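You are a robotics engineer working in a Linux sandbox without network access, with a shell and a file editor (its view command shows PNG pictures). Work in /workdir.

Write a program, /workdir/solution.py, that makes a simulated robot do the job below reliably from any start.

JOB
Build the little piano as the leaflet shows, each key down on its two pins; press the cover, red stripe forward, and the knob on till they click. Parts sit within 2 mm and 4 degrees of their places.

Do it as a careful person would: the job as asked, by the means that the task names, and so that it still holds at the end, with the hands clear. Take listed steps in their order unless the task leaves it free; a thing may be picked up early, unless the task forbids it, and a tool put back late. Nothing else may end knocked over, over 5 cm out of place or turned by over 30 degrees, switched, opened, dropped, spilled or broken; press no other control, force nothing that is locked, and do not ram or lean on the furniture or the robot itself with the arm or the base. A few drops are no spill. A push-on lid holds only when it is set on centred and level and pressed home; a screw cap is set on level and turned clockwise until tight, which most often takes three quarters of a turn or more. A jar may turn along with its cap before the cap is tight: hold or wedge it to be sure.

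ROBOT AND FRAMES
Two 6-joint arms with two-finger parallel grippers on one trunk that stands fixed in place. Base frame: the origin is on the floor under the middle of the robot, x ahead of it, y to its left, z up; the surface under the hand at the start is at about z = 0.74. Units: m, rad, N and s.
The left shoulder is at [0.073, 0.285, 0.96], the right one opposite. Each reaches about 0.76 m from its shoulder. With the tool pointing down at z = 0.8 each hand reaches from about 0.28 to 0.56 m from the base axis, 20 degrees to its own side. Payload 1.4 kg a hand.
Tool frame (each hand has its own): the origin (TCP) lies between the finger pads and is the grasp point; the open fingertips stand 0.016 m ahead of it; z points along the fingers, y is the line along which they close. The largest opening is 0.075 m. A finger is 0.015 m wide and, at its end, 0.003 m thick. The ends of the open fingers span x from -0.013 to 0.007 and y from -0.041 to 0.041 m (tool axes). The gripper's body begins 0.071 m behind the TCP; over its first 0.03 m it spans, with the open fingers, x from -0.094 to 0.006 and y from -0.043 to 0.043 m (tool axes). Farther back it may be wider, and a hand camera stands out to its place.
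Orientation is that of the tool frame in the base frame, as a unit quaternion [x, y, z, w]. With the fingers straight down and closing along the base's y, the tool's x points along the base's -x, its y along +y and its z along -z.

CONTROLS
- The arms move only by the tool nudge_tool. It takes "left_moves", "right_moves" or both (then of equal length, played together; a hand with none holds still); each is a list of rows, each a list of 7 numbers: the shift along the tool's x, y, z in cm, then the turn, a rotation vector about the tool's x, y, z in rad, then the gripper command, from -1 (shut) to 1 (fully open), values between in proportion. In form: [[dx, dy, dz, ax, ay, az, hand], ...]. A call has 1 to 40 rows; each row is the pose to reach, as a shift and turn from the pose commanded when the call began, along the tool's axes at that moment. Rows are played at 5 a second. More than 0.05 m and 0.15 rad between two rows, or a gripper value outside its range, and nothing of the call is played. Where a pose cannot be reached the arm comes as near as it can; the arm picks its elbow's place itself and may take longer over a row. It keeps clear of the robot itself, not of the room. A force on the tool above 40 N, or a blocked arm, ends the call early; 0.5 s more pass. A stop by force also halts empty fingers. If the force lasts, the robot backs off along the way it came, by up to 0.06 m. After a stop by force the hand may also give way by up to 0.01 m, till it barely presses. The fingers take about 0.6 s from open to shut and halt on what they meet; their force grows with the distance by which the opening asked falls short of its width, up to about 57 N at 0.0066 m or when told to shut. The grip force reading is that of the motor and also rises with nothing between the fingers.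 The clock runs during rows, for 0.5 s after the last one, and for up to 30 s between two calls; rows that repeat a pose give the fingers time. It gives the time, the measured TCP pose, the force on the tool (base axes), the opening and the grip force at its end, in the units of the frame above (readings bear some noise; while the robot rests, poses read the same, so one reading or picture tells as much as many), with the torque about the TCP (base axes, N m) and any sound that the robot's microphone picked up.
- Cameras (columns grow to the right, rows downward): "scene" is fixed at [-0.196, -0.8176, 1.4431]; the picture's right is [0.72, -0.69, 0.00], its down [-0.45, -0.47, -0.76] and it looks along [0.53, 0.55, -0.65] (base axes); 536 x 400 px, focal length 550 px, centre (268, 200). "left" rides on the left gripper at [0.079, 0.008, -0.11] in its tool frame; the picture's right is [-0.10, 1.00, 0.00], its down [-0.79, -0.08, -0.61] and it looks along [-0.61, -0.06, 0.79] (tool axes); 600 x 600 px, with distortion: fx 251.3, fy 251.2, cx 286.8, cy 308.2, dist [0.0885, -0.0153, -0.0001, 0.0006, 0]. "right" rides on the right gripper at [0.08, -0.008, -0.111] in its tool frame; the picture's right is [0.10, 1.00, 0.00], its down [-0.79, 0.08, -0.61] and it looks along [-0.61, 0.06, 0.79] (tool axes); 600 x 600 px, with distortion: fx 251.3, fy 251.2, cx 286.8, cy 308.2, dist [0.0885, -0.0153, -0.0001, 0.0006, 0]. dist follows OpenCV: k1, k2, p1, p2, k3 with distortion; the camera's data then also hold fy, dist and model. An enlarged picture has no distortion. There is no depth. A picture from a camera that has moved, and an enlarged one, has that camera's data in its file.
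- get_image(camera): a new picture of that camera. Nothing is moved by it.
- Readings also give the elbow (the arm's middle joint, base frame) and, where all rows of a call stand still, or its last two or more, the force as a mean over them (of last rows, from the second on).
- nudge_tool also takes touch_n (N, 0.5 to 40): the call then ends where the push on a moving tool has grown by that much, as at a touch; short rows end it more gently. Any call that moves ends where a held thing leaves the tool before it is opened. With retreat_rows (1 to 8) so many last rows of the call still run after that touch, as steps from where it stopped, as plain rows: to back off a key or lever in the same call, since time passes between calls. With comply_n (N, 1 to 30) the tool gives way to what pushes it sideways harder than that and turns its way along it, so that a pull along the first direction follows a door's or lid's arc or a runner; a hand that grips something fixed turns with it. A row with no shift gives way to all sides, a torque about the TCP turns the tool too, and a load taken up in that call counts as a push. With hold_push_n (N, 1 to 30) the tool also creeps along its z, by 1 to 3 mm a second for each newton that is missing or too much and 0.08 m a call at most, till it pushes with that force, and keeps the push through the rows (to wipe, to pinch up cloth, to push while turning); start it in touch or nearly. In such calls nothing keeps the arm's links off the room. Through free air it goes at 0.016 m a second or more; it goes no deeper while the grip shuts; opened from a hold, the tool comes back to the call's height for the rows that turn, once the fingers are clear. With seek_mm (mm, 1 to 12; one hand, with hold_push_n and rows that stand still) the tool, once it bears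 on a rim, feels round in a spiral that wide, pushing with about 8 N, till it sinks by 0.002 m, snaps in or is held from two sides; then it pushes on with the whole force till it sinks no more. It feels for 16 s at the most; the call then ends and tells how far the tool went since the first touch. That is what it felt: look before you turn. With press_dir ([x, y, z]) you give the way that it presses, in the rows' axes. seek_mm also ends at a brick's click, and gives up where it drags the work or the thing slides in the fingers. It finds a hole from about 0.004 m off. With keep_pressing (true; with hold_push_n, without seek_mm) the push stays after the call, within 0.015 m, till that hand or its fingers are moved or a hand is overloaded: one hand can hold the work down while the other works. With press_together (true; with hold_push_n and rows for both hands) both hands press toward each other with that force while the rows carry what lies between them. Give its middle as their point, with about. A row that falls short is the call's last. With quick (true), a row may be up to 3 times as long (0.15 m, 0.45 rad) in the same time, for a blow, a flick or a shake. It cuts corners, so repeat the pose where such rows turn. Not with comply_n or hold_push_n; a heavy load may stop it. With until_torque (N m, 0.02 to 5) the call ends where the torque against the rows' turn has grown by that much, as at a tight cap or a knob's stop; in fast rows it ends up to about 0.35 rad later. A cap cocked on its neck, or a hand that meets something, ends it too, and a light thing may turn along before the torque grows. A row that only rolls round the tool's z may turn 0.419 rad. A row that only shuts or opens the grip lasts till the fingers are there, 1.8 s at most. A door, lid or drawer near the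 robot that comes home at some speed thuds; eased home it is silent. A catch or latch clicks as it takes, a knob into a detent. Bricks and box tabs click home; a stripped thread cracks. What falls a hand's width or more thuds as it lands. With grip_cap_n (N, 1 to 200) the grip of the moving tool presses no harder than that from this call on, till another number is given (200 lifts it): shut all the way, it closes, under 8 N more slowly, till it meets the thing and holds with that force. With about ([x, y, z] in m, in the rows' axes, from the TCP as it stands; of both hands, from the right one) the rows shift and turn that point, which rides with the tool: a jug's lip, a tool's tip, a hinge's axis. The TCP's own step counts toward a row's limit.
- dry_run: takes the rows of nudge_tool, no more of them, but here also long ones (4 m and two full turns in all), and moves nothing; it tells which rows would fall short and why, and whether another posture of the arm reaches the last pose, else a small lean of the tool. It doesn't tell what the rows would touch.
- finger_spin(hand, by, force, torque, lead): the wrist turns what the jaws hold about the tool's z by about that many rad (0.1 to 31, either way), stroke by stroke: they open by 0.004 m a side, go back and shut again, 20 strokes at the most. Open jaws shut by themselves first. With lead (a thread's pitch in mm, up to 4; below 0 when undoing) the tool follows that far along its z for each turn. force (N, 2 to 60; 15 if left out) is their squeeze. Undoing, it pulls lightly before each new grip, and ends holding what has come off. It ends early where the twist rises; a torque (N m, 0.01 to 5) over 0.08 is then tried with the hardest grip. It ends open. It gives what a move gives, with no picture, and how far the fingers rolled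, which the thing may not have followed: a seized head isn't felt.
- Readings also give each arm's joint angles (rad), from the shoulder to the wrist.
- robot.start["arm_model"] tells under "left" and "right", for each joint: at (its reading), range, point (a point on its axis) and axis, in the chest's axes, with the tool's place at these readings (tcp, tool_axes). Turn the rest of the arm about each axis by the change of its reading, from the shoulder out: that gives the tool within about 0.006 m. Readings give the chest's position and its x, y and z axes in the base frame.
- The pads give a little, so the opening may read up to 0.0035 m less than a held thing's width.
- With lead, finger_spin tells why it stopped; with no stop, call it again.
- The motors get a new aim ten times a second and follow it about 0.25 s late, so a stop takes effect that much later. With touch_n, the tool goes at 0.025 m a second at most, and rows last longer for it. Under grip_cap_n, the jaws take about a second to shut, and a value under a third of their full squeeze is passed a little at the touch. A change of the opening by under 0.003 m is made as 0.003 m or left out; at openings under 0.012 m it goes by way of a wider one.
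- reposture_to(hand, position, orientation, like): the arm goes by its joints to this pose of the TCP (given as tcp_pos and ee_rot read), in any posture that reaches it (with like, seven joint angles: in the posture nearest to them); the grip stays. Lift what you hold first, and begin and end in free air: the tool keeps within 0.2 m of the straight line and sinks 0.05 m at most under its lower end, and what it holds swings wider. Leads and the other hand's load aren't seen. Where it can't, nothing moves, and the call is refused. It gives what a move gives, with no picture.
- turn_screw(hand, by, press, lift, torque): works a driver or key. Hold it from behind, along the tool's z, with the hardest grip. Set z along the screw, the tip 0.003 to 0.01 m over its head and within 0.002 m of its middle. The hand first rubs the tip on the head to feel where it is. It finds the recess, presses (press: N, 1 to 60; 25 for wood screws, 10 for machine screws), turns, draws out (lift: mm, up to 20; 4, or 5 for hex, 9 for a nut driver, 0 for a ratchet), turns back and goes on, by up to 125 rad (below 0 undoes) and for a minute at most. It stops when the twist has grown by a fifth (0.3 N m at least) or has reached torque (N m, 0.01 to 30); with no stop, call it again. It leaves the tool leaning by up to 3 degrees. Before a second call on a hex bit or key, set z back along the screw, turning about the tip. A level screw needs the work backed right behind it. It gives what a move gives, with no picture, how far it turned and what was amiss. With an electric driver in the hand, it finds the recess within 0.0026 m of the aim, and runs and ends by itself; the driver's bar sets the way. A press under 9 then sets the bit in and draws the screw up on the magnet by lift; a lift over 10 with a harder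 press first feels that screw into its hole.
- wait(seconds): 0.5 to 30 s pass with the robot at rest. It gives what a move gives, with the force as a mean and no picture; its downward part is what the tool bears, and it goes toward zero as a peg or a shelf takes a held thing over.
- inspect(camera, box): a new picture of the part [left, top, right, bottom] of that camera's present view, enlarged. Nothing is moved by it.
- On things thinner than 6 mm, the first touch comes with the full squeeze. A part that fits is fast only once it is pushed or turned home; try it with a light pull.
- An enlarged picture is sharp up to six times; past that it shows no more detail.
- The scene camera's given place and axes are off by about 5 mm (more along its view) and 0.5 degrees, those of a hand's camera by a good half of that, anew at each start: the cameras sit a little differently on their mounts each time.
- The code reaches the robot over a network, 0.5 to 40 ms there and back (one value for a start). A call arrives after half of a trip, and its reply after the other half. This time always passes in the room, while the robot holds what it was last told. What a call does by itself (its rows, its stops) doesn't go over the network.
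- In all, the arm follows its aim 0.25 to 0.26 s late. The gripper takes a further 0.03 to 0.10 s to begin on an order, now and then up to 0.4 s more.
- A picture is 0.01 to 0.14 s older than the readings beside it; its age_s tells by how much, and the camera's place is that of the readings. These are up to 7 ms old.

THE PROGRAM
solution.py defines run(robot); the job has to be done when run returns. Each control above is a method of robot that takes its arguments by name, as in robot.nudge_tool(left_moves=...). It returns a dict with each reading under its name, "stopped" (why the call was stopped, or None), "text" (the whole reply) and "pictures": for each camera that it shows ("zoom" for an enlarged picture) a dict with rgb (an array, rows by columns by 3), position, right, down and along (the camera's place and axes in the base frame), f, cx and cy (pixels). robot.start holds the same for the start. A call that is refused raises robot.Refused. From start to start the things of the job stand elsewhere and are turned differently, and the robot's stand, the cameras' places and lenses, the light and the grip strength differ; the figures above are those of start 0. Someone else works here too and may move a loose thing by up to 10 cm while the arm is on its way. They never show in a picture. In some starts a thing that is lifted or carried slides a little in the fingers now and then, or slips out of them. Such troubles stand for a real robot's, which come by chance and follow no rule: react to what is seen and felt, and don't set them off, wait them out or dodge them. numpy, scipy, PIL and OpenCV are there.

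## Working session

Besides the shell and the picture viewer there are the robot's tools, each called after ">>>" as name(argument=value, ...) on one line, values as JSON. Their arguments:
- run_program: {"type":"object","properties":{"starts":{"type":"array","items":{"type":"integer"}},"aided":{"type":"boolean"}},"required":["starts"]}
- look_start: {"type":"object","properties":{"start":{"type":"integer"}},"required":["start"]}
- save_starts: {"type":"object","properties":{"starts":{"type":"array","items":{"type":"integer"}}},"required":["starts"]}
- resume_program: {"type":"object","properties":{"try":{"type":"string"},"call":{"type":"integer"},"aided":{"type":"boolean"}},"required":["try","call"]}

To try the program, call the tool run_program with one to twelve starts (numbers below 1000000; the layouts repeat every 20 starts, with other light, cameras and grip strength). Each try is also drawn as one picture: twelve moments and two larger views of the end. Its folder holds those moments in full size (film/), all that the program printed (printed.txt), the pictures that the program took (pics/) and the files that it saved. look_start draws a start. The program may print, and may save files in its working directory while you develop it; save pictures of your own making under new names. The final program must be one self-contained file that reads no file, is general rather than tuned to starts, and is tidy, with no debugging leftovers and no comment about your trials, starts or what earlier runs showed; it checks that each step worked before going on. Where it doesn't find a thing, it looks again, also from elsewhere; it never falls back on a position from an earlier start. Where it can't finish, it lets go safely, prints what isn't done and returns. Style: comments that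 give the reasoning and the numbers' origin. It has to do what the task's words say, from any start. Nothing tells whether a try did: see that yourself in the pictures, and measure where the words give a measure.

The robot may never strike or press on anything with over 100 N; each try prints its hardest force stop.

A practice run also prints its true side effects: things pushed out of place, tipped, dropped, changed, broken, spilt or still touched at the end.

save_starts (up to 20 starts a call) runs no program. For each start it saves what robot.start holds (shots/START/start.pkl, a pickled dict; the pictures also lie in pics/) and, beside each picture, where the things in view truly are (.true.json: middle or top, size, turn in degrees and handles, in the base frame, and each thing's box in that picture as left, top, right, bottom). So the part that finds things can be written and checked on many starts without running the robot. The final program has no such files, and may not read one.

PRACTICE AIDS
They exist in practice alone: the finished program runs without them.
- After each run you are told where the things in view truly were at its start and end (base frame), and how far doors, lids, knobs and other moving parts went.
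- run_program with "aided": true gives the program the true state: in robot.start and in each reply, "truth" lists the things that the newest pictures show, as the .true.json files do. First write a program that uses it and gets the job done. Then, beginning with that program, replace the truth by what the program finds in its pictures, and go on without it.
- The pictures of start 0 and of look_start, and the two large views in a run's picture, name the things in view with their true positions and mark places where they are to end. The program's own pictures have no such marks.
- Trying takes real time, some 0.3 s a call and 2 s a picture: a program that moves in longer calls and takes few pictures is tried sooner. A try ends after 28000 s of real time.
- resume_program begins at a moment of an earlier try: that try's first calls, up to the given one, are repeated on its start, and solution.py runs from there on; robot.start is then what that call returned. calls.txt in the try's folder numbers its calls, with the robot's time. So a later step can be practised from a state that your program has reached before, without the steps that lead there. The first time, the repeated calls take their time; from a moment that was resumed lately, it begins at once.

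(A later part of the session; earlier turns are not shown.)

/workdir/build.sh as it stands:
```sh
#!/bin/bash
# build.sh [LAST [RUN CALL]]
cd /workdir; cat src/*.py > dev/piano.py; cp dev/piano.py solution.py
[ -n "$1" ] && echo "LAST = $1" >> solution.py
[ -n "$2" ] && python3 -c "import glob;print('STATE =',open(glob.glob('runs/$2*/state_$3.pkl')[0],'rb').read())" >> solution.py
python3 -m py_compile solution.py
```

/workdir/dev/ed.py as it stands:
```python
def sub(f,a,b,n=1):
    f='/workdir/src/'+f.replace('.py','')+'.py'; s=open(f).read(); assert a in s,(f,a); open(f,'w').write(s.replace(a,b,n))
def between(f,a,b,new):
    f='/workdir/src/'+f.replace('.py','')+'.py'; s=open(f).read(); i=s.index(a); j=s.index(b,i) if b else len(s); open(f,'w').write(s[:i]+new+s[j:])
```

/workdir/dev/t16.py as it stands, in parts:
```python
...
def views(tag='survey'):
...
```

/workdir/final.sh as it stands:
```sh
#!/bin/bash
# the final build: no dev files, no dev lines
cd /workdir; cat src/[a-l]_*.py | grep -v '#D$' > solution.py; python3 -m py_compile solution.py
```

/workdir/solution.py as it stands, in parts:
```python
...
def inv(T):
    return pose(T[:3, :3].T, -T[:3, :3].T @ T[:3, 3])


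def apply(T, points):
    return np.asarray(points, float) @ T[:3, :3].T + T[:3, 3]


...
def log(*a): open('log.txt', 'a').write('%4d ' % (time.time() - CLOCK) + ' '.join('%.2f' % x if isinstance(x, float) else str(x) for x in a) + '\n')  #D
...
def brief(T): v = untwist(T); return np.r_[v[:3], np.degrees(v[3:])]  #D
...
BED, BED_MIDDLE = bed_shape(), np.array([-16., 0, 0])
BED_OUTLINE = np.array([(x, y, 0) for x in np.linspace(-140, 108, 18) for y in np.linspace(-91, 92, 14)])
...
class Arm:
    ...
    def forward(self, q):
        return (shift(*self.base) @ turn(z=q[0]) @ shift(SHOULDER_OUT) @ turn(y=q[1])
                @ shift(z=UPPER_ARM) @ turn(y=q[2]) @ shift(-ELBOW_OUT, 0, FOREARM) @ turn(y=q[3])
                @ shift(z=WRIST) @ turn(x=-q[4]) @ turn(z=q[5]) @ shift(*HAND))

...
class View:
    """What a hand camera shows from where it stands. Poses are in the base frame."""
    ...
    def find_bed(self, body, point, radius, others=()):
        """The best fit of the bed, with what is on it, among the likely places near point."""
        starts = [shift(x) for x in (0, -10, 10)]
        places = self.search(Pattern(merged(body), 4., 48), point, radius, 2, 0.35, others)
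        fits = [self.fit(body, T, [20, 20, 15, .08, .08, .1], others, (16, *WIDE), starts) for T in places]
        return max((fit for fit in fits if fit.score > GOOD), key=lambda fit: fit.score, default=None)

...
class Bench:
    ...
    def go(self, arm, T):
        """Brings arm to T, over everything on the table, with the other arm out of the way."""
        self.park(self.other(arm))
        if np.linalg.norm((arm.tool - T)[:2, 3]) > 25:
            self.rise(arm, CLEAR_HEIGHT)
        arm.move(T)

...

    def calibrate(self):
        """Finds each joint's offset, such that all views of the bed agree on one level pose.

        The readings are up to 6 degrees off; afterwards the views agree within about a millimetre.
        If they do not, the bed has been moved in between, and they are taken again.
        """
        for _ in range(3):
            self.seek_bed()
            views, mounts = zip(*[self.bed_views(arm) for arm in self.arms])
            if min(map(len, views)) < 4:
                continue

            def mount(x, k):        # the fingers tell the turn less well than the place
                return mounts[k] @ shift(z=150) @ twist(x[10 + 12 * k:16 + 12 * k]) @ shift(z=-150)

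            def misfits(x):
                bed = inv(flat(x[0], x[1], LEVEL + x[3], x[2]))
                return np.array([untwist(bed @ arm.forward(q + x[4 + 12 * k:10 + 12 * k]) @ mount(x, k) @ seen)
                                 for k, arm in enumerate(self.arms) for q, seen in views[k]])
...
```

View /workdir/runs/066_start307/film.png

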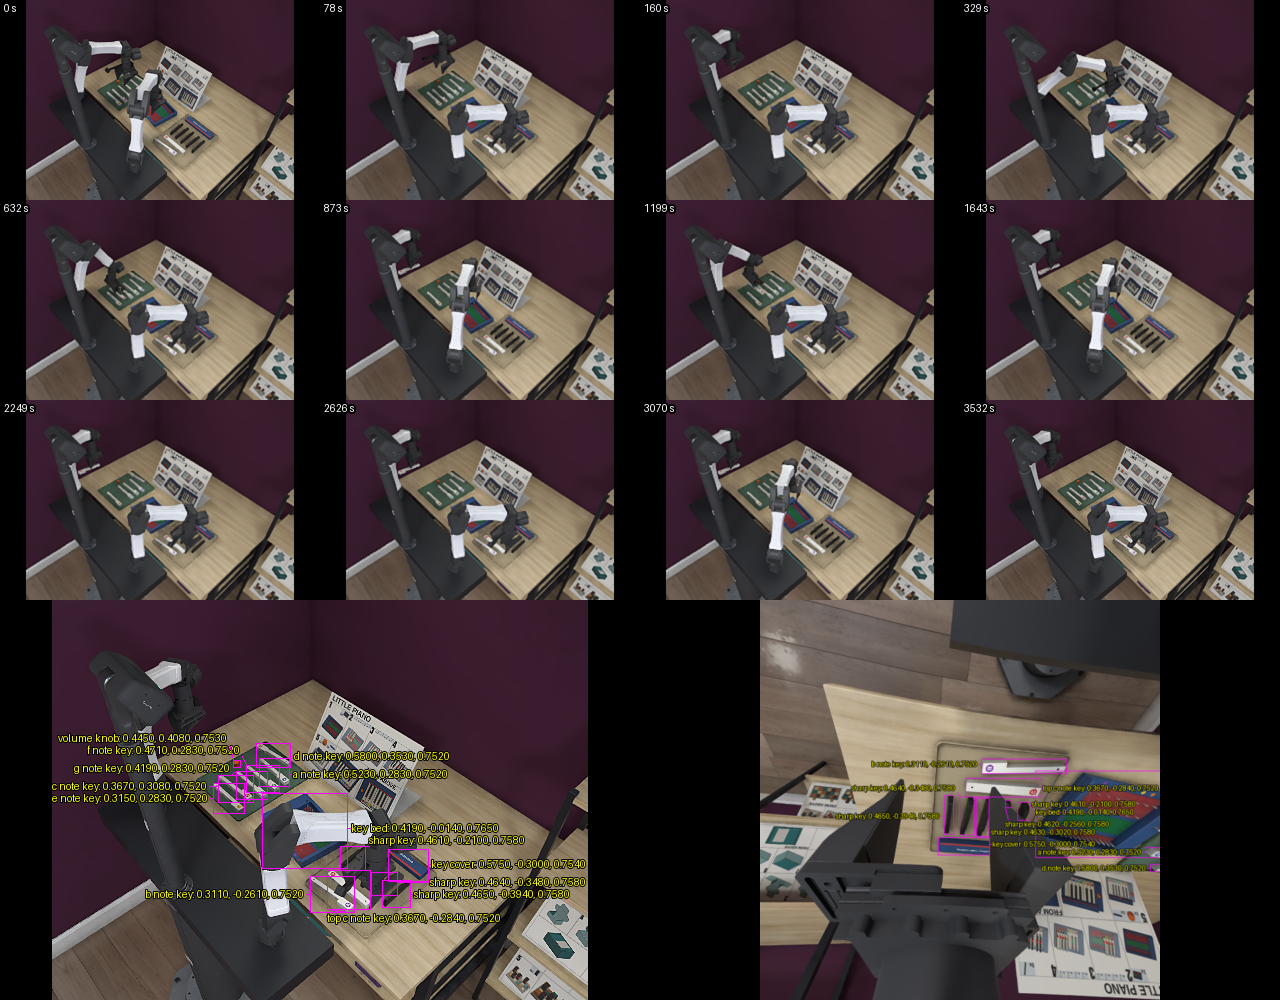

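```bash
cd /workdir; grep -H calibrated runs/0[3-6]*/log.txt | sed 's/runs.//; s/.log.txt: *[0-9]* calibrated//' | cut -c1-190; grep -h "bed view" runs/06[46]*/log.txt runs/052*/log.txt | awk '{print $NF}' | sort | head -8;  grep -h "fingers" runs/06[46]*/log.txt runs/052*/log.txt | cut -c6-90 | sort -k3 | head -8
```

```text
031_start21 [0.8 1.4 0.6 2.6 2.3 1.3 2.4 0.5 0.5 1.7 1.2 0.7] -0.23 [ 33.1  -1.1   7.1  -1.6  27.  -53.9] [ 43.3  -1.7  -5.7 -85.2 -32.5  44.6]
031_start24 [1.  1.2 1.3 1.3 2.9 2.3 0.9 0.9 1.1 1.5 0.9] -0.17 [ 9.   7.8 -8.7 25.6 23.2 20.5] [ 33.2  -2.2  -3.  -14.2 -49.3   7.4]
031_start26 [1.8 0.9 0.9 1.4 1.3 2.6 0.9 0.4 0.9 0.9 1.3 1. ] -0.26 [-24.   -0.6  -4.1 -62.   14.5 -58.6] [-15.6  -1.1   1.5 -17.7 -32.8 -40.7]
031_start27 [0.9 0.5 1.5 1.4 0.9 1.5 1.1 0.5 1.  1.2 1.3 0.5] -0.04 [29.  -1.9 12.  63.2  6.2 22.5] [14.2 -1.9  4.1 -3.5 31.8 -0.7]
031_start29 [0.6 0.8 1.1 1.4 0.6 1.4 1.6 1.  0.6 0.4 1.9 0.8] -0.09 [ 23.7   0.1   0.6 -10.3 -16.2   2. ] [ 20.4  -0.5  -8.  -47.  -26.5  -7.8]
031_start30 [0.9 0.5 1.4 1.2 1.7 2.1 1.  1.4 1.  0.9 1.3 0.8] -0.27 [ 25.  -14.   28.7 -28.1 -29.   35.4] [  5.   -1.5   1.  -37.4  19.7 -11.1]
031_start31 [0.8 1.2 2.  1.  1.3 1.8 0.5 0.7 1.3 1.1 0.7] -0.17 [ 24.6  -2.9  20.8  52.   23.6 -64.2] [10.2 -0.9  2.7  2.6 33.5 -1. ]
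031_start32 [3.7 1.  1.  2.4 1.7 2.4 1.3 1.2 1.1 0.8 1.5 1.6] -0.51 [-4.3 -6.1 23.4 13.6 -4.9 -8.3] [ 18.3  -2.4  17.6  23.7 -71.1  10.9]
042_start33 [1.2 0.9 1.3 2.1 1.3 2.2 1.6 0.9 1.4 1.6 1.  1. ] -0.13 [-18.    7.5   1.7   7.2   1.3  83.2] [ 22.4  -3.8   0.2  35.2 -74.5 -34.6]
042_start34 [1.5 0.9 0.8 1.2 0.8 1.4 2.5 0.8 1.5 0.8 1.5 1.1] -0.06 [-20.1   1.4  -0.6  13.9  69.4  31.9] [ 19.3  10.9  -8.7   2.7 -10.3 -40.3]
042_start35 [1.4 0.6 0.8 1.4 0.6 1.5 1.1 1.  1.4 0.4 1.1 1.4] -0.28 [  1.4  -4.6  19.3  25.5 -23.5  24.7] [  1.7  -4.7  16.   44.1 -22.1   2.4]
042_start36 [0.3 1.  1.1 1.4 1.  1.4 1.6 1.5 1.2 1.  1.1 1.3] 0.04 [ -2.4  -1.3  10.8 -21.8 -82.2  44.9] [-33.4  -6.6  18.   42.5 -38.1  73.7]
042_start37 [2.2 0.7 1.4 1.6 1.5 3.1 2.7 0.8 1.3 1.6 2.1 0.7] -0.25 [ 29.6   0.6   7.9   1.7  19.2 -40.5] [ 26.9   0.1  -5.3 -57.3 -11.  -13.3]
042_start38 [2.5 0.8 0.8 0.6 1.9 1.3 1.3 1.3 0.8 1.  1.1] -0.15 [-18.2  -0.7   7.3  16.   30.   -9.4] [ 10.3  -6.2  16.1  18.  -29.5 -26.5]
042_start39 [1.1 1.  1.3 1.5 0.6 1.8 2.1 1.  0.7 1.4 1.2 1.1] -0.20 [28.7 -6.9 22.8 74.5 -4.2 24.6] [ 21.5  -5.4  10.6  17.3 -14.6  29.8]
042_start51 [0.7 1.5 1.8 0.7 1.4 2.4 0.8 0.8 1.7 1.  0.9] -0.18 [ 25.9  -4.9  24.4  49.8  23.1 -62.7] [11.   0.8  0.8  2.6 33.7 -2. ]
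044_start100 [0.9 1.1 2.2 1.2 1.4 1.5 1.6 0.6 1.1 0.8 1.5 0.7] -0.05 [18.3  5.5  2.5 -2.4 23.7 -7.8] [ 18.   -2.9  -6.5 -45.3  -6.8  18.6]
044_start101 [0.9 1.5 0.6 1.8 0.9 1.8 1.9 0.9 0.8 0.6 1.5 0.7] -0.12 [ 33.    4.3  -3.6   4.6  26.5 -55.4] [ 42.5   0.3 -11.4 -80.4 -34.3  42.3]
044_start102 [1.4 0.9 1.7 1.2 0.9 0.9 1.1 1.  0.9 2.2 1.2 0.8] -0.31 [-7.6 -1.  12.8 18.7 -0.9 -4.5] [ -2.9  -6.9  20.2  28.4 -19.3  -5.1]
044_start103 [2.3 0.6 2.1 1.4 0.9 2.4 1.6 0.8 1.  0.3 1.9 0.5] -0.08 [  6.7  -0.4   2.5 -15.9 -22.  -18.2] [-15.7   0.7   8.   -0.4   1.9  29.4]
044_start104 [1.2 1.1 1.1 1.5 0.9 2.8 2.2 1.  0.9 1.  1.4 0.6] -0.16 [ 9.5  2.7  1.4 20.8 22.4 21.2] [ 34.7  -0.8  -4.9 -13.1 -48.   11. ]
044_start106 [3.3 0.8 0.7 2.4 2.  1.6 1.  0.9 0.8 2.6 2.4 0.8] -0.21 [-26.3  -7.3   5.8 -65.3  14.5 -55.5] [-14.2  -6.9  13.9 -23.6 -30.7 -37.8]
044_start107 [1.4 0.7 0.7 0.8 0.4 2.1 1.3 0.5 1.3 0.5 1.2 0.6] -0.04 [30.3 -3.2 13.3 62.8  5.3 28. ] [14.7 -0.2  2.5 -4.4 31.6  1. ]
044_start112 [1.4 1.  0.6 4.1 1.9 1.5 1.6 1.  1.  1.4 1.6 1.2] -0.52 [-5.7 -5.1 20.6 15.  -6.3 -4.9] [ 17.6  -6.5  24.   22.3 -70.6  19.2]
044_start117 [1.2 0.7 1.  1.4 1.2 3.  2.5 0.7 1.4 1.8 1.8 1. ] -0.28 [ 28.9   2.4   6.9   1.2  18.6 -42. ] [ 26.1  -1.4  -2.5 -58.3 -10.5 -16.2]
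044_start118 [ 3.3  9.3  2.6  5.  48.4  1.6  0.5  1.5  1.   1.8  1.1] 0.20 [ 58.2 -11.8  24.5   8.2  43.2 120.8] [-64.2 -18.9  39.   13.  -30.1 -68. ]
044_start118 [1.5 1.4 1.1 3.1 1.2 1.3 2.1 1.  0.6 0.8 1.5 1.4] -0.23 [-18.6   2.1   0.2  21.   27.7 -13.5] [  8.3  -5.8  19.9  19.8 -29.7 -31.9]
052_start205 [0.5 1.1 1.5 1.5 0.9 2.7 0.9 0.5 0.9 1.1 1.4 1.1] -0.25 [  6.3  -0.4  -0.2 -25.6   1.4 -17.2] [ -1.6   4.8  -4.3 -20.9 -10.8  13.4]
052_start208 [0.7 1.1 0.9 3.  0.8 1.  1.9 0.4 1.3 1.2 2. ] -0.47 [ -9.1   4.6 -15.6 -30.9  37.6  46.2] [  9.1  -1.7   4.4 -48.5 -24.9  42.8]
052_start209 [0.6 0.9 1.2 0.4 1.2 1.6 0.5 0.8 0.6 2.  0.8] -0.10 [ 23.8   1.3  -1.4  -8.8 -16.5  -0.9] [ 21.2  -0.3  -8.  -46.8 -27.3  -4.1]
052_start210 [0.6 0.9 1.9 1.4 0.7 2.3 0.8 0.5 1.1 1.  1.2 0.5] -0.17 [ 22.7  -7.   15.  -25.7 -26.3  35.7] [  1.7  -2.6  -1.4 -35.6  17.3  -8.3]
052_start211 [0.9 1.3 1.8 1.2 0.7 1.3 2.2 0.4 0.9 1.4 1.2 0.5] -0.11 [ 25.5  -2.8  20.7  51.4  23.7 -62.8] [10.4  2.5 -2.9  4.3 32.9  0.4]
052_start213 [0.9 1.3 1.2 1.6 1.6 2.3 1.  1.2 1.5 1.1 1.1 1.2] -0.07 [-17.8   8.9   0.2   8.1   0.3  86. ] [ 23.   -4.7   2.1  32.8 -73.8 -35.2]
052_start214 [1.5 1.  1.1 0.8 0.9 2.  3.3 0.9 1.6 1.1 1.5 1.1] -0.13 [-21.    2.   -2.5  14.1  69.6  36.1] [ 18.8  11.3  -9.9   4.4 -12.4 -37.6]
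052_start215 [1.2 0.8 0.9 1.5 0.4 1.1 1.  0.6 1.5 0.6 0.8 1.1] -0.35 [  0.4  -5.4  21.1  26.  -22.3  18.4] [  2.5 -10.5  23.6  41.6 -21.8  -1.8]
052_start216 [1.5 1.1 1.5 1.2 0.6 2.4 1.6 0.9 0.9 2.7 1.2 1.1] -0.38 [ -3.9   1.1   9.6 -19.4 -80.9  42.7] [-31.4 -10.3  26.3  38.6 -38.2  73.4]
052_start219 [0.5 0.6 1.  1.2 0.5 2.6 2.4 1.5 0.6 2.  1.3 1.3] -0.15 [27.9 -6.3 24.2 73.9 -4.8 28.9] [ 22.6  -6.5  12.2  17.5 -14.8  35.3]
054_start100 [0.6 1.4 2.  1.4 1.4 1.6 1.5 0.8 1.1 0.6 1.7 0.9] -0.10 [17.8  4.   5.2 -3.9 24.9 -7.4] [ 18.1  -2.8  -6.7 -45.1  -6.4  19.7]
054_start211 [1.  1.4 1.9 1.6 0.7 1.8 2.3 0.8 0.7 1.4 1.2 0.9] -0.13 [ 24.4  -2.6  20.5  51.9  24.1 -64.4] [ 9.8  0.1  1.   3.2 33.5 -1.4]
054_start215 [0.8 1.  0.6 0.6 1.  1.2 0.7 1.7 0.6 0.8 1.1] -0.24 [ -1.4  -2.7  16.2  27.5 -21.2  15.8] [  0.2 -13.4  27.9  40.2 -21.5  -5.4]
054_start216 [1.4 1.  1.3 1.2 0.8 2.1 2.1 0.9 1.  2.7 1.3 1. ] -0.33 [ -3.7   4.1   4.5 -16.6 -80.3  41.6] [-32.4  -9.2  24.2  38.9 -37.2  70.7]
064_start220 [0.9 1.6 1.1 1.2 1.1 3.3 0.8 0.5 1.  0.5 1.7 0.9] -0.13 [17.6  4.7  4.6 -2.8 26.4 -8. ] [ 20.1  -1.3  -8.  -45.   -7.   19.3]
064_start221 [1.2 1.7 0.5 2.4 1.2 1.5 2.6 0.5 0.5 1.1 0.9 0.7] -0.10 [ 32.5  -0.7   4.7   1.   28.6 -56.9] [ 43.2   0.1 -10.9 -81.  -31.1  38.2]
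064_start222 [0.8 0.8 1.3 1.3 0.7 1.3 1.  0.7 1.4 1.7 1.  1.5] -0.10 [-7.  -5.  17.6 17.3  0.  -6.6] [ -0.3  -6.2  15.6  32.  -20.8  -4.4]
064_start223 [2.  0.7 2.1 1.6 0.9 2.  1.5 0.8 0.8 0.4 1.8 0.5] -0.12 [  7.2  -2.5   6.5 -18.4 -21.8 -18. ] [-16.1  -1.1  10.1  -0.9   2.7  30.1]
064_start224 [1.6 1.1 1.1 1.9 0.8 3.1 0.9 1.  0.8 1.  1.4 0.7] -0.25 [ 8.6 -1.1  8.3 18.4 25.2 21.5] [ 35.9  -2.4  -0.4 -16.8 -47.2  11.3]
064_start226 [2.3 0.7 1.2 0.9 1.2 2.3 0.8 0.6 1.1 1.  1.2 1. ] -0.24 [-25.2  -0.4  -3.  -63.8  13.1 -56.9] [-16.5  -2.8   5.1 -18.3 -32.7 -38.8]
064_start227 [1.2 0.8 0.8 1.1 0.9 2.  0.9 0.4 0.7 0.8 1.4 0.7] -0.13 [28.4 -0.5 11.  65.5  7.8 20.1] [16.5 -4.7 10.5 -8.3 30.7  1.5]
064_start232 [1.3 1.1 0.7 2.4 1.3 2.6 1.1 1.2 0.9 0.8 1.2 1. ] -0.41 [-5.1 -3.6 18.3 17.6 -6.1 -7.5] [ 19.7  -5.2  21.4  23.2 -72.4  17. ]
064_start233 [1.3 1.2 1.6 1.5 1.1 2.1 1.3 1.4 1.2 0.9 1.1 1.1] -0.12 [-18.    7.8   1.5   6.2   0.6  84. ] [ 23.1  -4.2   2.2  32.8 -74.5 -34.1]
064_start236 [0.3 1.2 1.1 1.3 1.2 1.6 1.6 1.3 1.4 0.8 0.7 1.1] -0.01 [ -4.1  -0.7   9.9 -19.8 -79.9  40.8] [-31.7  -9.2  22.5  41.1 -37.7  74. ]
064_start237 [0.9 0.9 1.1 1.6 1.2 3.2 2.9 0.7 1.4 1.3 2.  1. ] -0.18 [ 28.7   3.6   3.4   3.   18.  -42.6] [ 26.2  -1.8  -3.2 -57.8 -12.5 -14.5]
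064_start238 [2.2 0.6 1.  0.7 2.3 1.2 1.5 1.6 0.8 1.3 1.4] -0.18 [-18.    0.4   4.3  18.4  28.7  -9.2] [ 10.6  -6.4  16.6  17.5 -29.3 -24.2]
066_start300 [0.6 1.1 1.1 1.6 0.9 1.9 1.3 0.7 1.2 0.8 1.5 0.6] 0.00 [ 17.5   1.8   8.2  -4.3  26.3 -10.8] [ 20.1  -2.8  -7.4 -45.1  -6.3  18.6]
066_start301 [1.5 1.8 1.  1.1 1.1 1.8 2.  0.5 0.8 0.4 1.3 0.6] -0.13 [ 32.8   3.8  -3.2   3.5  28.  -51.7] [ 40.5   2.6 -14.2 -79.8 -33.3  45.2]
066_start302 [1.  1.  1.9 1.5 0.7 1.3 0.8 1.  1.3 0.8 0.5 1.3] -0.07 [-7.2 -2.1 12.9 18.1 -1.9 -5.4] [ -3.3  -6.2  16.3  31.7 -20.7  -4.7]
066_start303 [2.5 0.7 1.9 1.1 1.1 2.5 1.7 0.8 0.9 0.4 1.7 0.6] -0.13 [  6.2  -0.5   2.9 -16.8 -22.7 -17.4] [-17.4  -0.3  10.   -0.4   3.9  25.1]
066_start304 [2.  0.5 0.6 1.9 0.7 2.5 0.7 0.6 0.7 1.6 1.5 0.7] -0.28 [ 7.8 -3.  11.3 17.2 24.9 20.8] [ 36.1  -5.7   4.5 -18.4 -46.8  10.5]
066_start305 [0.7 1.4 1.3 2.5 0.9 2.2 1.1 0.8 0.5 1.2 1.2 0.6] -0.38 [  6.4  -3.6   6.5 -27.    0.6 -19.2] [  1.6   0.6   3.1 -23.9 -11.2  10.8]
066_start306 [2.  1.2 1.  1.1 1.3 2.6 1.3 1.1 0.8 0.8 1.3 0.9] -0.18 [-25.   -1.2  -3.6 -62.2  14.4 -55. ] [-16.1   0.7  -0.8 -15.8 -32.3 -39.2]
066_start307 [ 1.3  1.7  0.8  2.3  1.2 61.1  2.8  0.9  1.3  0.9  1.9  0.2] -0.15 [-90.8   4.7   2.8  65.7  10.9  -6.8] [-49.5   1.3   2.6  -9.9  31.9  17.2]
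066_start308 [1.3 0.7 0.6 3.9 0.7 0.7 2.4 0.8 0.4 1.7 2.8 0.6] -0.50 [-10.5   1.2  -6.8 -35.9  37.2  49. ] [ 10.5  -9.2  19.4 -57.1 -23.1  40.6]
066_start309 [0.4 0.8 1.  1.3 0.9 0.9 2.4 0.7 0.6 0.4 2.  1. ] -0.12 [ 24.2  -0.4   1.4 -11.1 -15.2   5. ] [ 19.6   1.3  -9.9 -47.1 -26.6  -6.9]
066_start310 [1.2 0.9 1.7 1.5 0.6 2.1 0.8 0.6 1.  1.2 0.9 0.7] -0.20 [ 23.5  -9.1  16.1 -24.1 -27.8  32.8] [  2.7  -1.8  -1.1 -35.7  16.1 -11.1]
066_start311 [0.6 1.1 1.7 0.7 1.1 2.3 0.7 0.9 1.1 1.  0.5] -0.12 [ 24.9  -3.2  20.   52.6  22.5 -63.2] [ 9.3 -0.3  2.3  2.5 34.1 -1. ]
0.57
0.57
0.59
0.59
0.59
0.59
0.61
0.61
fingers right [74.4 94.3] [ 0.8 -1.1 -2.   0.1  0.2  0.1]
fingers left [77.1 90.1] [-0.8 -0.7 -2.1 -0.1  0.2  0.1]
fingers left [77.3 93.7] [ 1.2 -1.8 -3.8  0.2  0.3 -0. ]
fingers right [77.8 90.8] [ 2.2  2.1 -2.6 -0.1  0.2  0. ]
fingers left [79.9 90.4] [ 0.9  0.2 -1.2 -0.2  0.2  0. ]
fingers left [80.1 87.8] [ 4.9  2.7 -1.6 -0.1  0.3 -0.1]
fingers left [80.3 84.7] [ 1.2 -2.3 -2.3 -0.   0.3  0.1]
fingers right [81.1 93.2] [-4.  -0.3  3.4 -0.1 -0.1 -0. ]
```

```bash
cd /workdir; python3 dev/lg.py 066_start306 | cut -c1-420; grep -n "PLAY" runs/066_start306/log.txt | cut -c1-200
```

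```text
== 066_start306
cal [1.2 2.  2.6] ssssssssssstroke left 7/7 
F left b0 p0 s0 c0.0 !PLAY left stopped in row 6 (left hand): the force on the tool passed its limit at 40 N (the readings are from after the stop); the commanded pose is n
sharp right b1 p0 s0 c0.0 z0.6 !set down [ 398.3 -197.1  744.     0.     0.    30. ]
knob left b0 p20 s0 c1.4 z-0.0... G !bed[61.6, 47.9] !hold[39.4, 54.5, 0.1, 0.8, -0.5, 0.1, -0.0, -0.0].. G![0.0, 0.7, -1.0, 1.8, -0.7, 0.5, 4.1]  !bed[62.4, 48.6]. P1
quiet: 16
134: 524 PLAY left stopped in row 6 (left hand): the force on the tool passed its limit at 40 N (the readings are from after the stop); the commanded pose is now the measured one None 11.70 []
435: 917 PLAY right None snap 39.20 []
477: 997 PLAY left None snap 22.20 ["he arm can: row 2 (row 2: the arm would meet the robot's body; short by 0.0 m and 0.0 rad)"]
```

View /workdir/runs/066_start306/film.png

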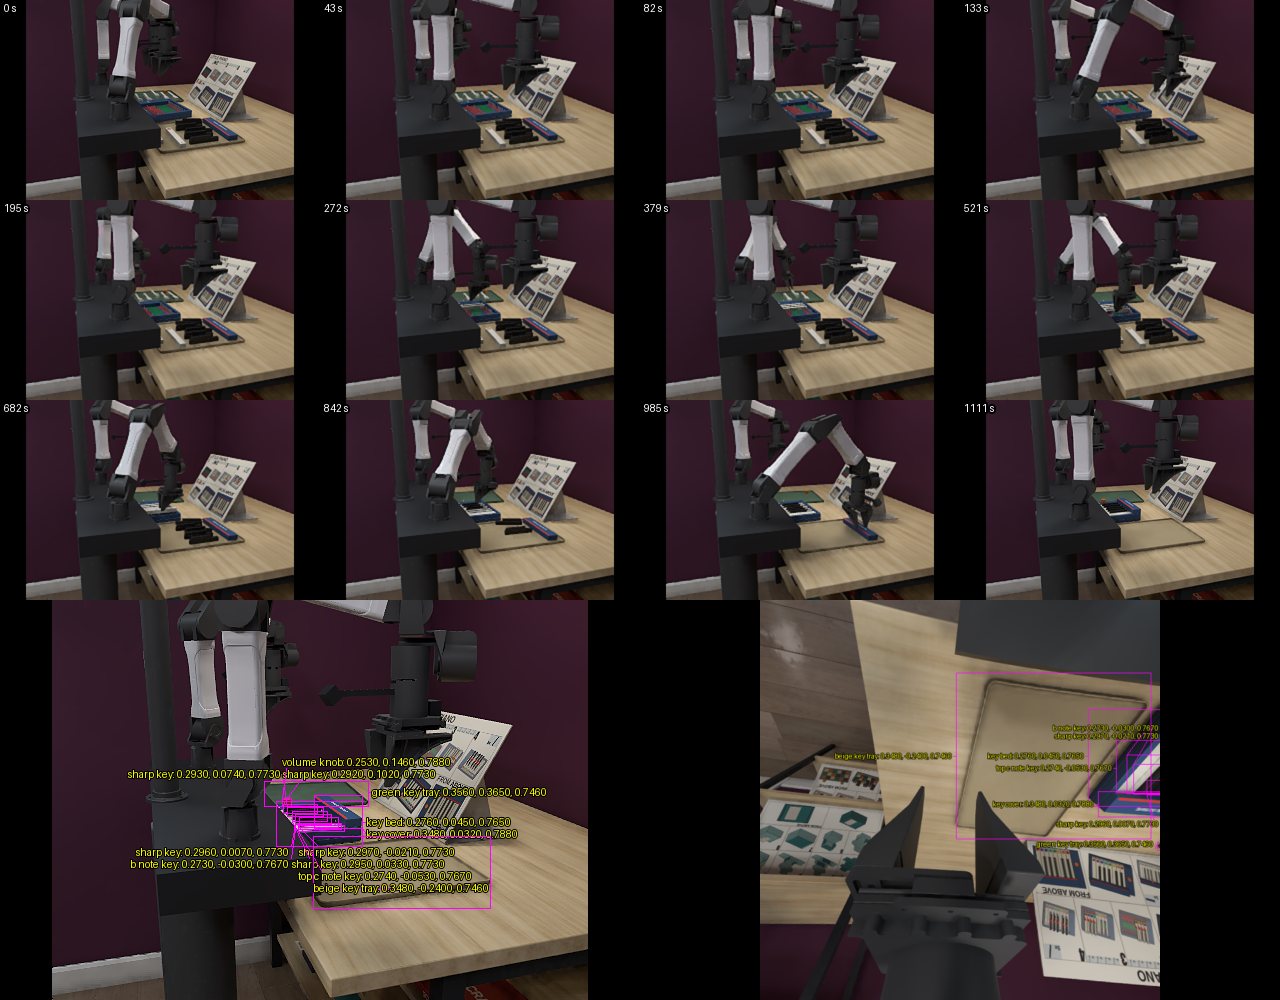

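```bash
cd /workdir/dev; cat > /tmp/e1.py <<'E'
from ed import *
sub('g_bench','''    def calibrate(self):
''','''    def bed_unmoved(self, arm, q, seen):
        """Whether the bed still lies as it was seen from the motor angles q. One posture repeats within 2 mm."""
        tool = arm.forward(q + arm.offsets)
        before = tool @ arm.mount @ seen
        self.go(arm, tool)
        fit = View(arm).find_bed(self.piano, apply(before, BED_MIDDLE), 130)
        log('unmoved', fit and brief(inv(before) @ fit.pose))  #D
        return bool(fit) and np.linalg.norm(apply(fit.pose, BED_OUTLINE) - apply(before, BED_OUTLINE), axis=1).max() < 6

    def calibrate(self):
''')
sub('g_bench','''        If they do not, the bed has been moved in between, and they are taken again.
        """
        for _ in range(3):
''','''        A move of the bed between the two arms' views would pass for an offset of a shoulder, so
        the first view is repeated at the end.
        """
        for _ in range(4):
''')
sub('g_bench','''            if min(map(len, views)) < 4:
''','''            if min(map(len, views)) < 4 or not self.bed_unmoved(self.arms[0], *views[0][0]):
''')
E
PYTHONPATH=. python3 /tmp/e1.py; cd ..; ./final.sh; awk 'length>120{print FNR": "$0}' solution.py; python3 dev/lg.py 066 | grep -v "^quiet\|^cal" | cut -c1-330; ./build.sh
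```

```text
== 066_start300
A left b0 p20 s11 c2.3 z2.0 z2.0 !PLAY left stopped in row 3 (left hand): the held thing left the tool; the commanded pose is now the measured one None 11.90 [] !hold[70.5, 70.4, 0.1, 3.3, -3.5, 19.4, 0.1, 0.5]. !set down [307.4  78.6 744.   -0.   -0.  -90. ]
A right b0 p0 s0 c0.0 z-3.1! z-0.5... G. f0.6
== 066_start301
sharp right b1 p0 s0 c0.0 z-0.7 !set down [ 308.7 -395.6  744.     0.     0.     0. ]
knob left b0 p0 s0 c0.0 z0.4... G....!. G![0.0, -0.1, -1.6, 10.1, 0.5, -0.4, 10.6] . !PLAY left stopped in row 20 (left hand): it sank and bears again, or is held from two sides; the commanded pose is now the measured one None 21.60 []. P1
== 066_start302
A left b0 p20 s0 c1.4 !closer0.18 z-1.7.... G. f0.6
sharp right b0 p0 s0 c0.0 z-1.2 !hold[77.2, 79.6, 0.2, -3.7, 5.2, -1.7, -0.2, 0.3].. G. f0.3
sharp right b0 p0 s0 c0.0 z-2.4 z-0.5 !hold[88.9, 78.9, 0.0, -3.2, 5.2, -1.8, 0.3, -0.1]... G. f0.1
sharp right b0 p0 s0 c0.0 z-1.8 !hold[86.9, 78.9, 0.1, -3.7, 5.1, -1.7, 0.4, 0.2].... G. f0.4
sharp right b0 p0 s0 c0.0 z-1.4 !hold[73.8, 80.9, 0.0, -3.5, 5.7, -1.8, 0.2, 0.1]... G. f-0.4
sharp right b0 p0 s0 c0.0 z-0.2 !hold[78.1, 79.3, 0.1, -3.3, 5.7, -1.8, -0.2, -0.2]... G. f0.0
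== 066_start303
F left b0 p0 s0 c0.0 !again0.00 S S
A left b1 p0 s0 c0.0 z-3.9! z-0.3 !set down [459.1 411.9 744.    0.    0.   30. ]
sharp right b0 p10 s0 c0.3 z-0.3.......! G. f-0.4
sharp right b1 p0 s0 c0.0 z-0.4 !set down [ 460.2 -245.5  744.     0.     0.     0. ]
cover right b1 p10 s-6 c0.6 z0.8 !PLAY right stopped in row 3 (right hand): the held thing left the tool; the commanded pose is now the measured one None 40.10 [].... G. P1
== 066_start304
D left b0 p0 s-11 c0.9 z2.6! z1.6..... G. f0.7
G left b0 p20 s0 c1.4 !closer0.40 z-0.1... G. f0.4
sharp right b0 p0 s0 c0.0 !closer0.34
== 066_start305
E left b0 p0 s0 c0.0 !again0.00 S S
E left b0 p0 s0 c0.0 z-1.5 !hold[87.0, 89.9, 0.2, 3.5, -6.1, 19.2, -0.1, 0.3]. !set down [328.9 311.2 744.    0.    0.    0. ]
== 066_start306
F left b0 p0 s0 c0.0 !PLAY left stopped in row 6 (left hand): the force on the tool passed its limit at 40 N (the readings are from after the stop); the commanded pose is n
sharp right b1 p0 s0 c0.0 z0.6 !set down [ 398.3 -197.1  744.     0.     0.    30. ]
knob left b0 p20 s0 c1.4 z-0.0... G !bed[61.6, 47.9] !hold[39.4, 54.5, 0.1, 0.8, -0.5, 0.1, -0.0, -0.0].. G![0.0, 0.7, -1.0, 1.8, -0.7, 0.5, 4.1]  !bed[62.4, 48.6]. P1
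== 066_start307
C left b0 p10 s0 c0.3 z-1.2 !bed[3.8, 3.9] !bed[5.0, 4.2] !bed[5.2, 3.0] !bed[5.1, 3.6] !bed[4.9, 2.3] !bed[19.0, 2.9] !set down [346.  288.9 744.    0.    0.    0. ]
C left b0 p10 s0 c0.3 z-0.4 !bed[8.8, 5.1] !bed[3.7, 6.3] !bed[16.0, 3.5] !bed[23.8, 2.3] !bed[13.3, 3.6] !bed[5.8, 4.5] !set down [346.  288.9 744.    0.    0.    0. ]
C left b0 p10 s0 c0.3 z0.4 !bed[7.3, 5.2] !bed[3.2, 4.2] !bed[5.4, 3.6] !bed[11.3, 2.1] !bed[7.0, 2.8] !bed[3.7, 2.3] !set down [346.  288.9 744.    0.    0.    0. ]
C left b0 p10 s0 c0.3 z0.0 !bed[3.9, 4.3] !bed[8.1, 3.7] !bed[15.4, 4.3] !bed[10.7, 2.3] !bed[16.1, 3.1] !bed[12.6, 4.1] !set down [346.  288.9 744.    0.    0.    0. ]
C left b0 p10 s0 c0.3 z-0.3 !bed[3.8, 4.0] !bed[10.6, 3.9] !bed[5.7, 2.6] !bed[5.4, 5.2] !bed[4.9, 1.6] !bed[5.0, 2.5] !set down [346.  288.9 744.    0.    0.    0. ]
C left b0 p10 s0 c0.3 z0.1 !bed[10.9, 3.3] !bed[6.7, 3.9] !bed[17.6, 3.9] !bed[5.1, 2.4] !bed[5.6, 3.8] !bed[13.4, 3.6] !set down [346.  288.9 744.    0.    0.    0. ]
C left b0 p10 s0 c0.3 z-0.0 !bed[8.2, 5.0] !bed[4.9, 2.1] !bed[19.1, 4.1] !bed[18.6, 2.6] !bed[5.9, 2.6] !bed[4.7, 2.3] !set down [346.  288.9 744.    0.    0.    0. ]
C left b0 p10 s0 c0.3 z0.1 !bed[9.3, 3.9] !bed[14.8, 3.2] !bed[5.1, 2.7] !bed[3.2, 2.5] !bed[4.6, 4.2] !bed[7.5, 3.4] !set down [346.  288.9 744.    0.    0.    0. ]
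C left b0 p10 s0 c0.3 z0.2 !bed[5.7, 5.5] !bed[4.3, 3.0] !bed[6.5, 4.3] !bed[4.3, 1.3] !bed[3.9, 4.7] !bed[4.7, 1.8] !set down [346.  288.9 744.    0.    0.    0. ]
C left b0 p10 s0 c0.3 z0.6 !bed[8.2, 5.1] !bed[7.3, 3.4] !bed[5.5, 3.7] !bed[4.3, 3.0] !bed[12.5, 2.0] !bed[4.7, 2.9] !set down [346.  288.9 744.    0.    0.    0. ]
C left b0 p10 s0 c0.3 z0.3 !bed[3.4, 3.6] !bed[4.9, 2.9] !bed[17.1, 4.4] !bed[17.8, 3.0] !bed[14.7, 5.9] !bed[6.0, 3.8] !set down [346.  288.9 744.    0.    0.    0. ]
C left b0 p10 s0 c0.3 z0.3 !bed[3.8, 2.7] !bed[8.2, 5.3] !bed[8.9, 3.0] !bed[5.3, 2.0] !bed[19.6, 4.0] !bed[3.3, 3.6] !set down [346.  288.9 744.    0.    0.    0. ]
C left b0 p10 s0 c0.3 z0.5 !bed[7.6, 4.3] !bed[4.3, 3.2] !bed[11.3, 4.7] !bed[8.1, 3.2] !bed[4.5, 4.0] !bed[5.9, 5.2] !set down [346.  288.9 744.    0.    0.    0. ]
C left b0 p10 s0 c0.3 z0.4 !bed[6.9, 5.1] !bed[5.9, 4.2] !bed[5.3, 3.7] !bed[11.4, 4.1] !bed[1.6, 2.1] !bed[7.3, 5.3] !set down [346.  288.9 744.    0.    0.    0. ]
C left b0 p10 s0 c0.3 z-1.1 !bed[4.4, 3.3] !bed[4.7, 3.0] !bed[3.2, 2.0] !bed[3.5, 2.2] !bed[5.2, 2.7] !bed[11.8, 2.5] !set down [346.  288.9 744.    0.    0.    0. ]
C left b0 p10 s0 c0.3 z-0.2 !bed[1.8, 4.4] !bed[3.5, 4.6] !bed[5.1, 2.4] !bed[4.9, 2.3] !bed[4.9, 3.0] !bed[4.5, 4.2] !set down [346.  288.9 744.    0.    0.    0. ]
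C left b0 p10 s0 c0.3 z-0.3 !bed[4.8, 5.0] !bed[19.8, 7.1] !bed[14.5, 4.1] !bed[4.1, 4.2] !bed[8.5, 3.4] !bed[3.1, 2.1] !set down [346.  288.9 744.    0.    0.    0. ]
C left b0 p10 s0 c0.3 z-0.1 !bed[1.1, 4.3] !bed[17.1, 4.1] !bed[6.4, 2.7] !bed[6.4, 2.0] !bed[3.0, 4.1] !bed[5.4, 4.3] !set down [346.  288.9 744.    0.    0.    0. ]
C left b0 p10 s0 c0.3 z0.1 !bed[6.4, 4.3] !bed[5.0, 4.2] !bed[4.2, 1.8] !bed[19.4, 3.2] !bed[4.2, 3.0] !bed[4.2, 4.1] !set down [346.  288.9 744.    0.    0.    0. ]
C left b0 p10 s0 c0.3 z0.3 !bed[7.6, 5.1] !bed[13.9, 4.3] !bed[5.1, 3.3] !bed[5.8, 4.1] !bed[3.1, 3.3] !bed[11.6, 2.7] !set down [346.  288.9 744.    0.    0.    0. ]
C left b0 p10 s0 c0.3 z0.2 !bed[3.8, 3.1] !bed[5.1, 2.6] !bed[4.0, 2.2] !bed[12.3, 2.3] !bed[2.7, 4.6] !bed[4.3, 2.7] !set down [346.  288.9 744.    0.    0.    0. ]
C left b0 p10 s0 c0.3 z0.1 !bed[3.8, 3.1] !bed[4.4, 2.4] !bed[2.9, 2.8] !bed[2.2, 4.6] !bed[19.4, 4.2] !bed[3.8, 1.6] !set down [346.  288.9 744.    0.    0.    0. ]
C left b0 p10 s0 c0.3 z0.1 !bed[6.4, 3.8] !bed[3.2, 4.0] !bed[10.8, 2.8] !bed[4.3, 3.2] !bed[18.1, 5.6] !bed[4.3, 4.5] !set down [346.  288.9 744.    0.    0.    0. ]
C left b0 p10 s0 c0.3 z0.0 !bed[5.5, 3.6] !bed[6.0, 4.4] !bed[9.2, 2.2] !bed[3.3, 2.0] !bed[3.6, 3.5] !bed[2.6, 4.2] !set down [346.  288.9 744.    0.    0.    0. ] !STUCK the C would not go in
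== 066_start308
sharp right b0 p0 s0 c0.0 z0.5 !hold[91.2, 80.6, 0.0, -2.9, 5.8, -1.1, 0.3, -0.2]... G. f0.2
sharp right b0 p0 s0 c0.0 !closer0.47 z-1.6 !hold[90.7, 82.1, 0.2, -3.9, 5.7, -1.5, -0.4, 0.1]... G. f0.2
sharp right b0 p0 s0 c0.0 !closer0.57 z0.8 !hold[85.7, 80.5, 0.1, -4.0, 6.7, -1.8, -0.1, -0.0]... G. f0.2
cover right b1 p0 s0 c0.0 z0.6.... G...!. G![0.0, -1.0, 1.3, 8.5, -1.0, 0.8, 7.9] . P1
== 066_start309
E left b0 p0 s0 c0.0 z-0.7 !hold[85.7, 92.9, 0.3, 2.1, -5.9, 9.1, -0.3, -0.2]... G. f0.4
B right b0 p0 s0 c0.0 z-0.4 !hold[87.5, 92.2, 0.1, 2.0, -7.0, 14.8, -0.0, 0.0]... G. f0.7
sharp right b0 p0 s0 c0.0 z0.4... G....! G![8.28, 2.6, -1.0, 19.3, 2.3, -1.0, 19.2] . f0.6
sharp right b0 p0 s0 c0.0 !closer0.48 z0.3.... G. f0.2
cover right b1 p0 s0 c0.0 z2.4 z0.4...... G.! P1
knob left b0 p0 s0 c0.0 z0.7 !hold[48.1, 91.0, 0.2, 1.0, 1.3, 0.0, 0.1, -0.0]. !hold[54.1, 90.2, -0.0, -0.1, 0.2, 0.1, 0.3, -0.0]. G !hold[50.7, 90.8, -0.0, -0.1, 0.1, 0.1, 0.1, -0.0]. !hold[49.8, 92.3, -0.1, -0.1, 0.1, 0.1, 0.2, -0.0]. P1
== 066_start310
sharp right b0 p10 s0 c0.3 !closer0.36 z0.2... G. f0.7
sharp right b0 p0 s0 c0.0 !closer0.56 z-0.2... G. f0.4
sharp right b0 p0 s0 c0.0 !closer0.58 z0.3.... G. f0.2
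sharp right b1 p0 s0 c0.0 z0.4 !set down [ 487.5 -381.8  744.     0.     0.   150. ]
== 066_start311
D left b0 p0 s-11 c0.9 z2.7! z3.3! z2.1.. G. f0.7
A left b0 p20 s-6 c1.6 !closer0.39 z2.7! z1.1... G. f0.5
sharp right b0 p0 s0 c0.0 !closer0.46 z1.2... G. f0.3
cover right b1 p20 s-16 c3.3 z1.6 !hold[63.2, 61.2, 5.4, 2.2, 3.8, 0.1, 5.7, -0.7]. !hold[33.4, 66.1, -1.0, -0.5, -0.4, -0.1, 0.5, 1.1] !hold[35.4, 64.9, -2.3, -0.5, 0.2, -0.2, 1.3, 1.1]. !hold[57.5, 65.3, -6.9, 0.7, 4.9, -0.0, 8.1, -1.2]. !set down [ 493.1 -248.3  744.     0.     0.   180. ]
cover right b1 p20 s0 c1.4 z0.3... G. !PLAY right stopped in row 13 (right hand): it sank and bears again, or is held from two sides; the commanded pose is now the measured one None 39.30 [. P1
knob left b0 p28 s0 c2.7 z-0.3 !hold[44.6, 67.8, 0.3, -0.6, 0.6, 1.0, 0.1, 0.0]... G !hold[45.7, 66.6, -0.1, 0.2, -0.3, -0.1, 0.3, -0.0]. P1
```

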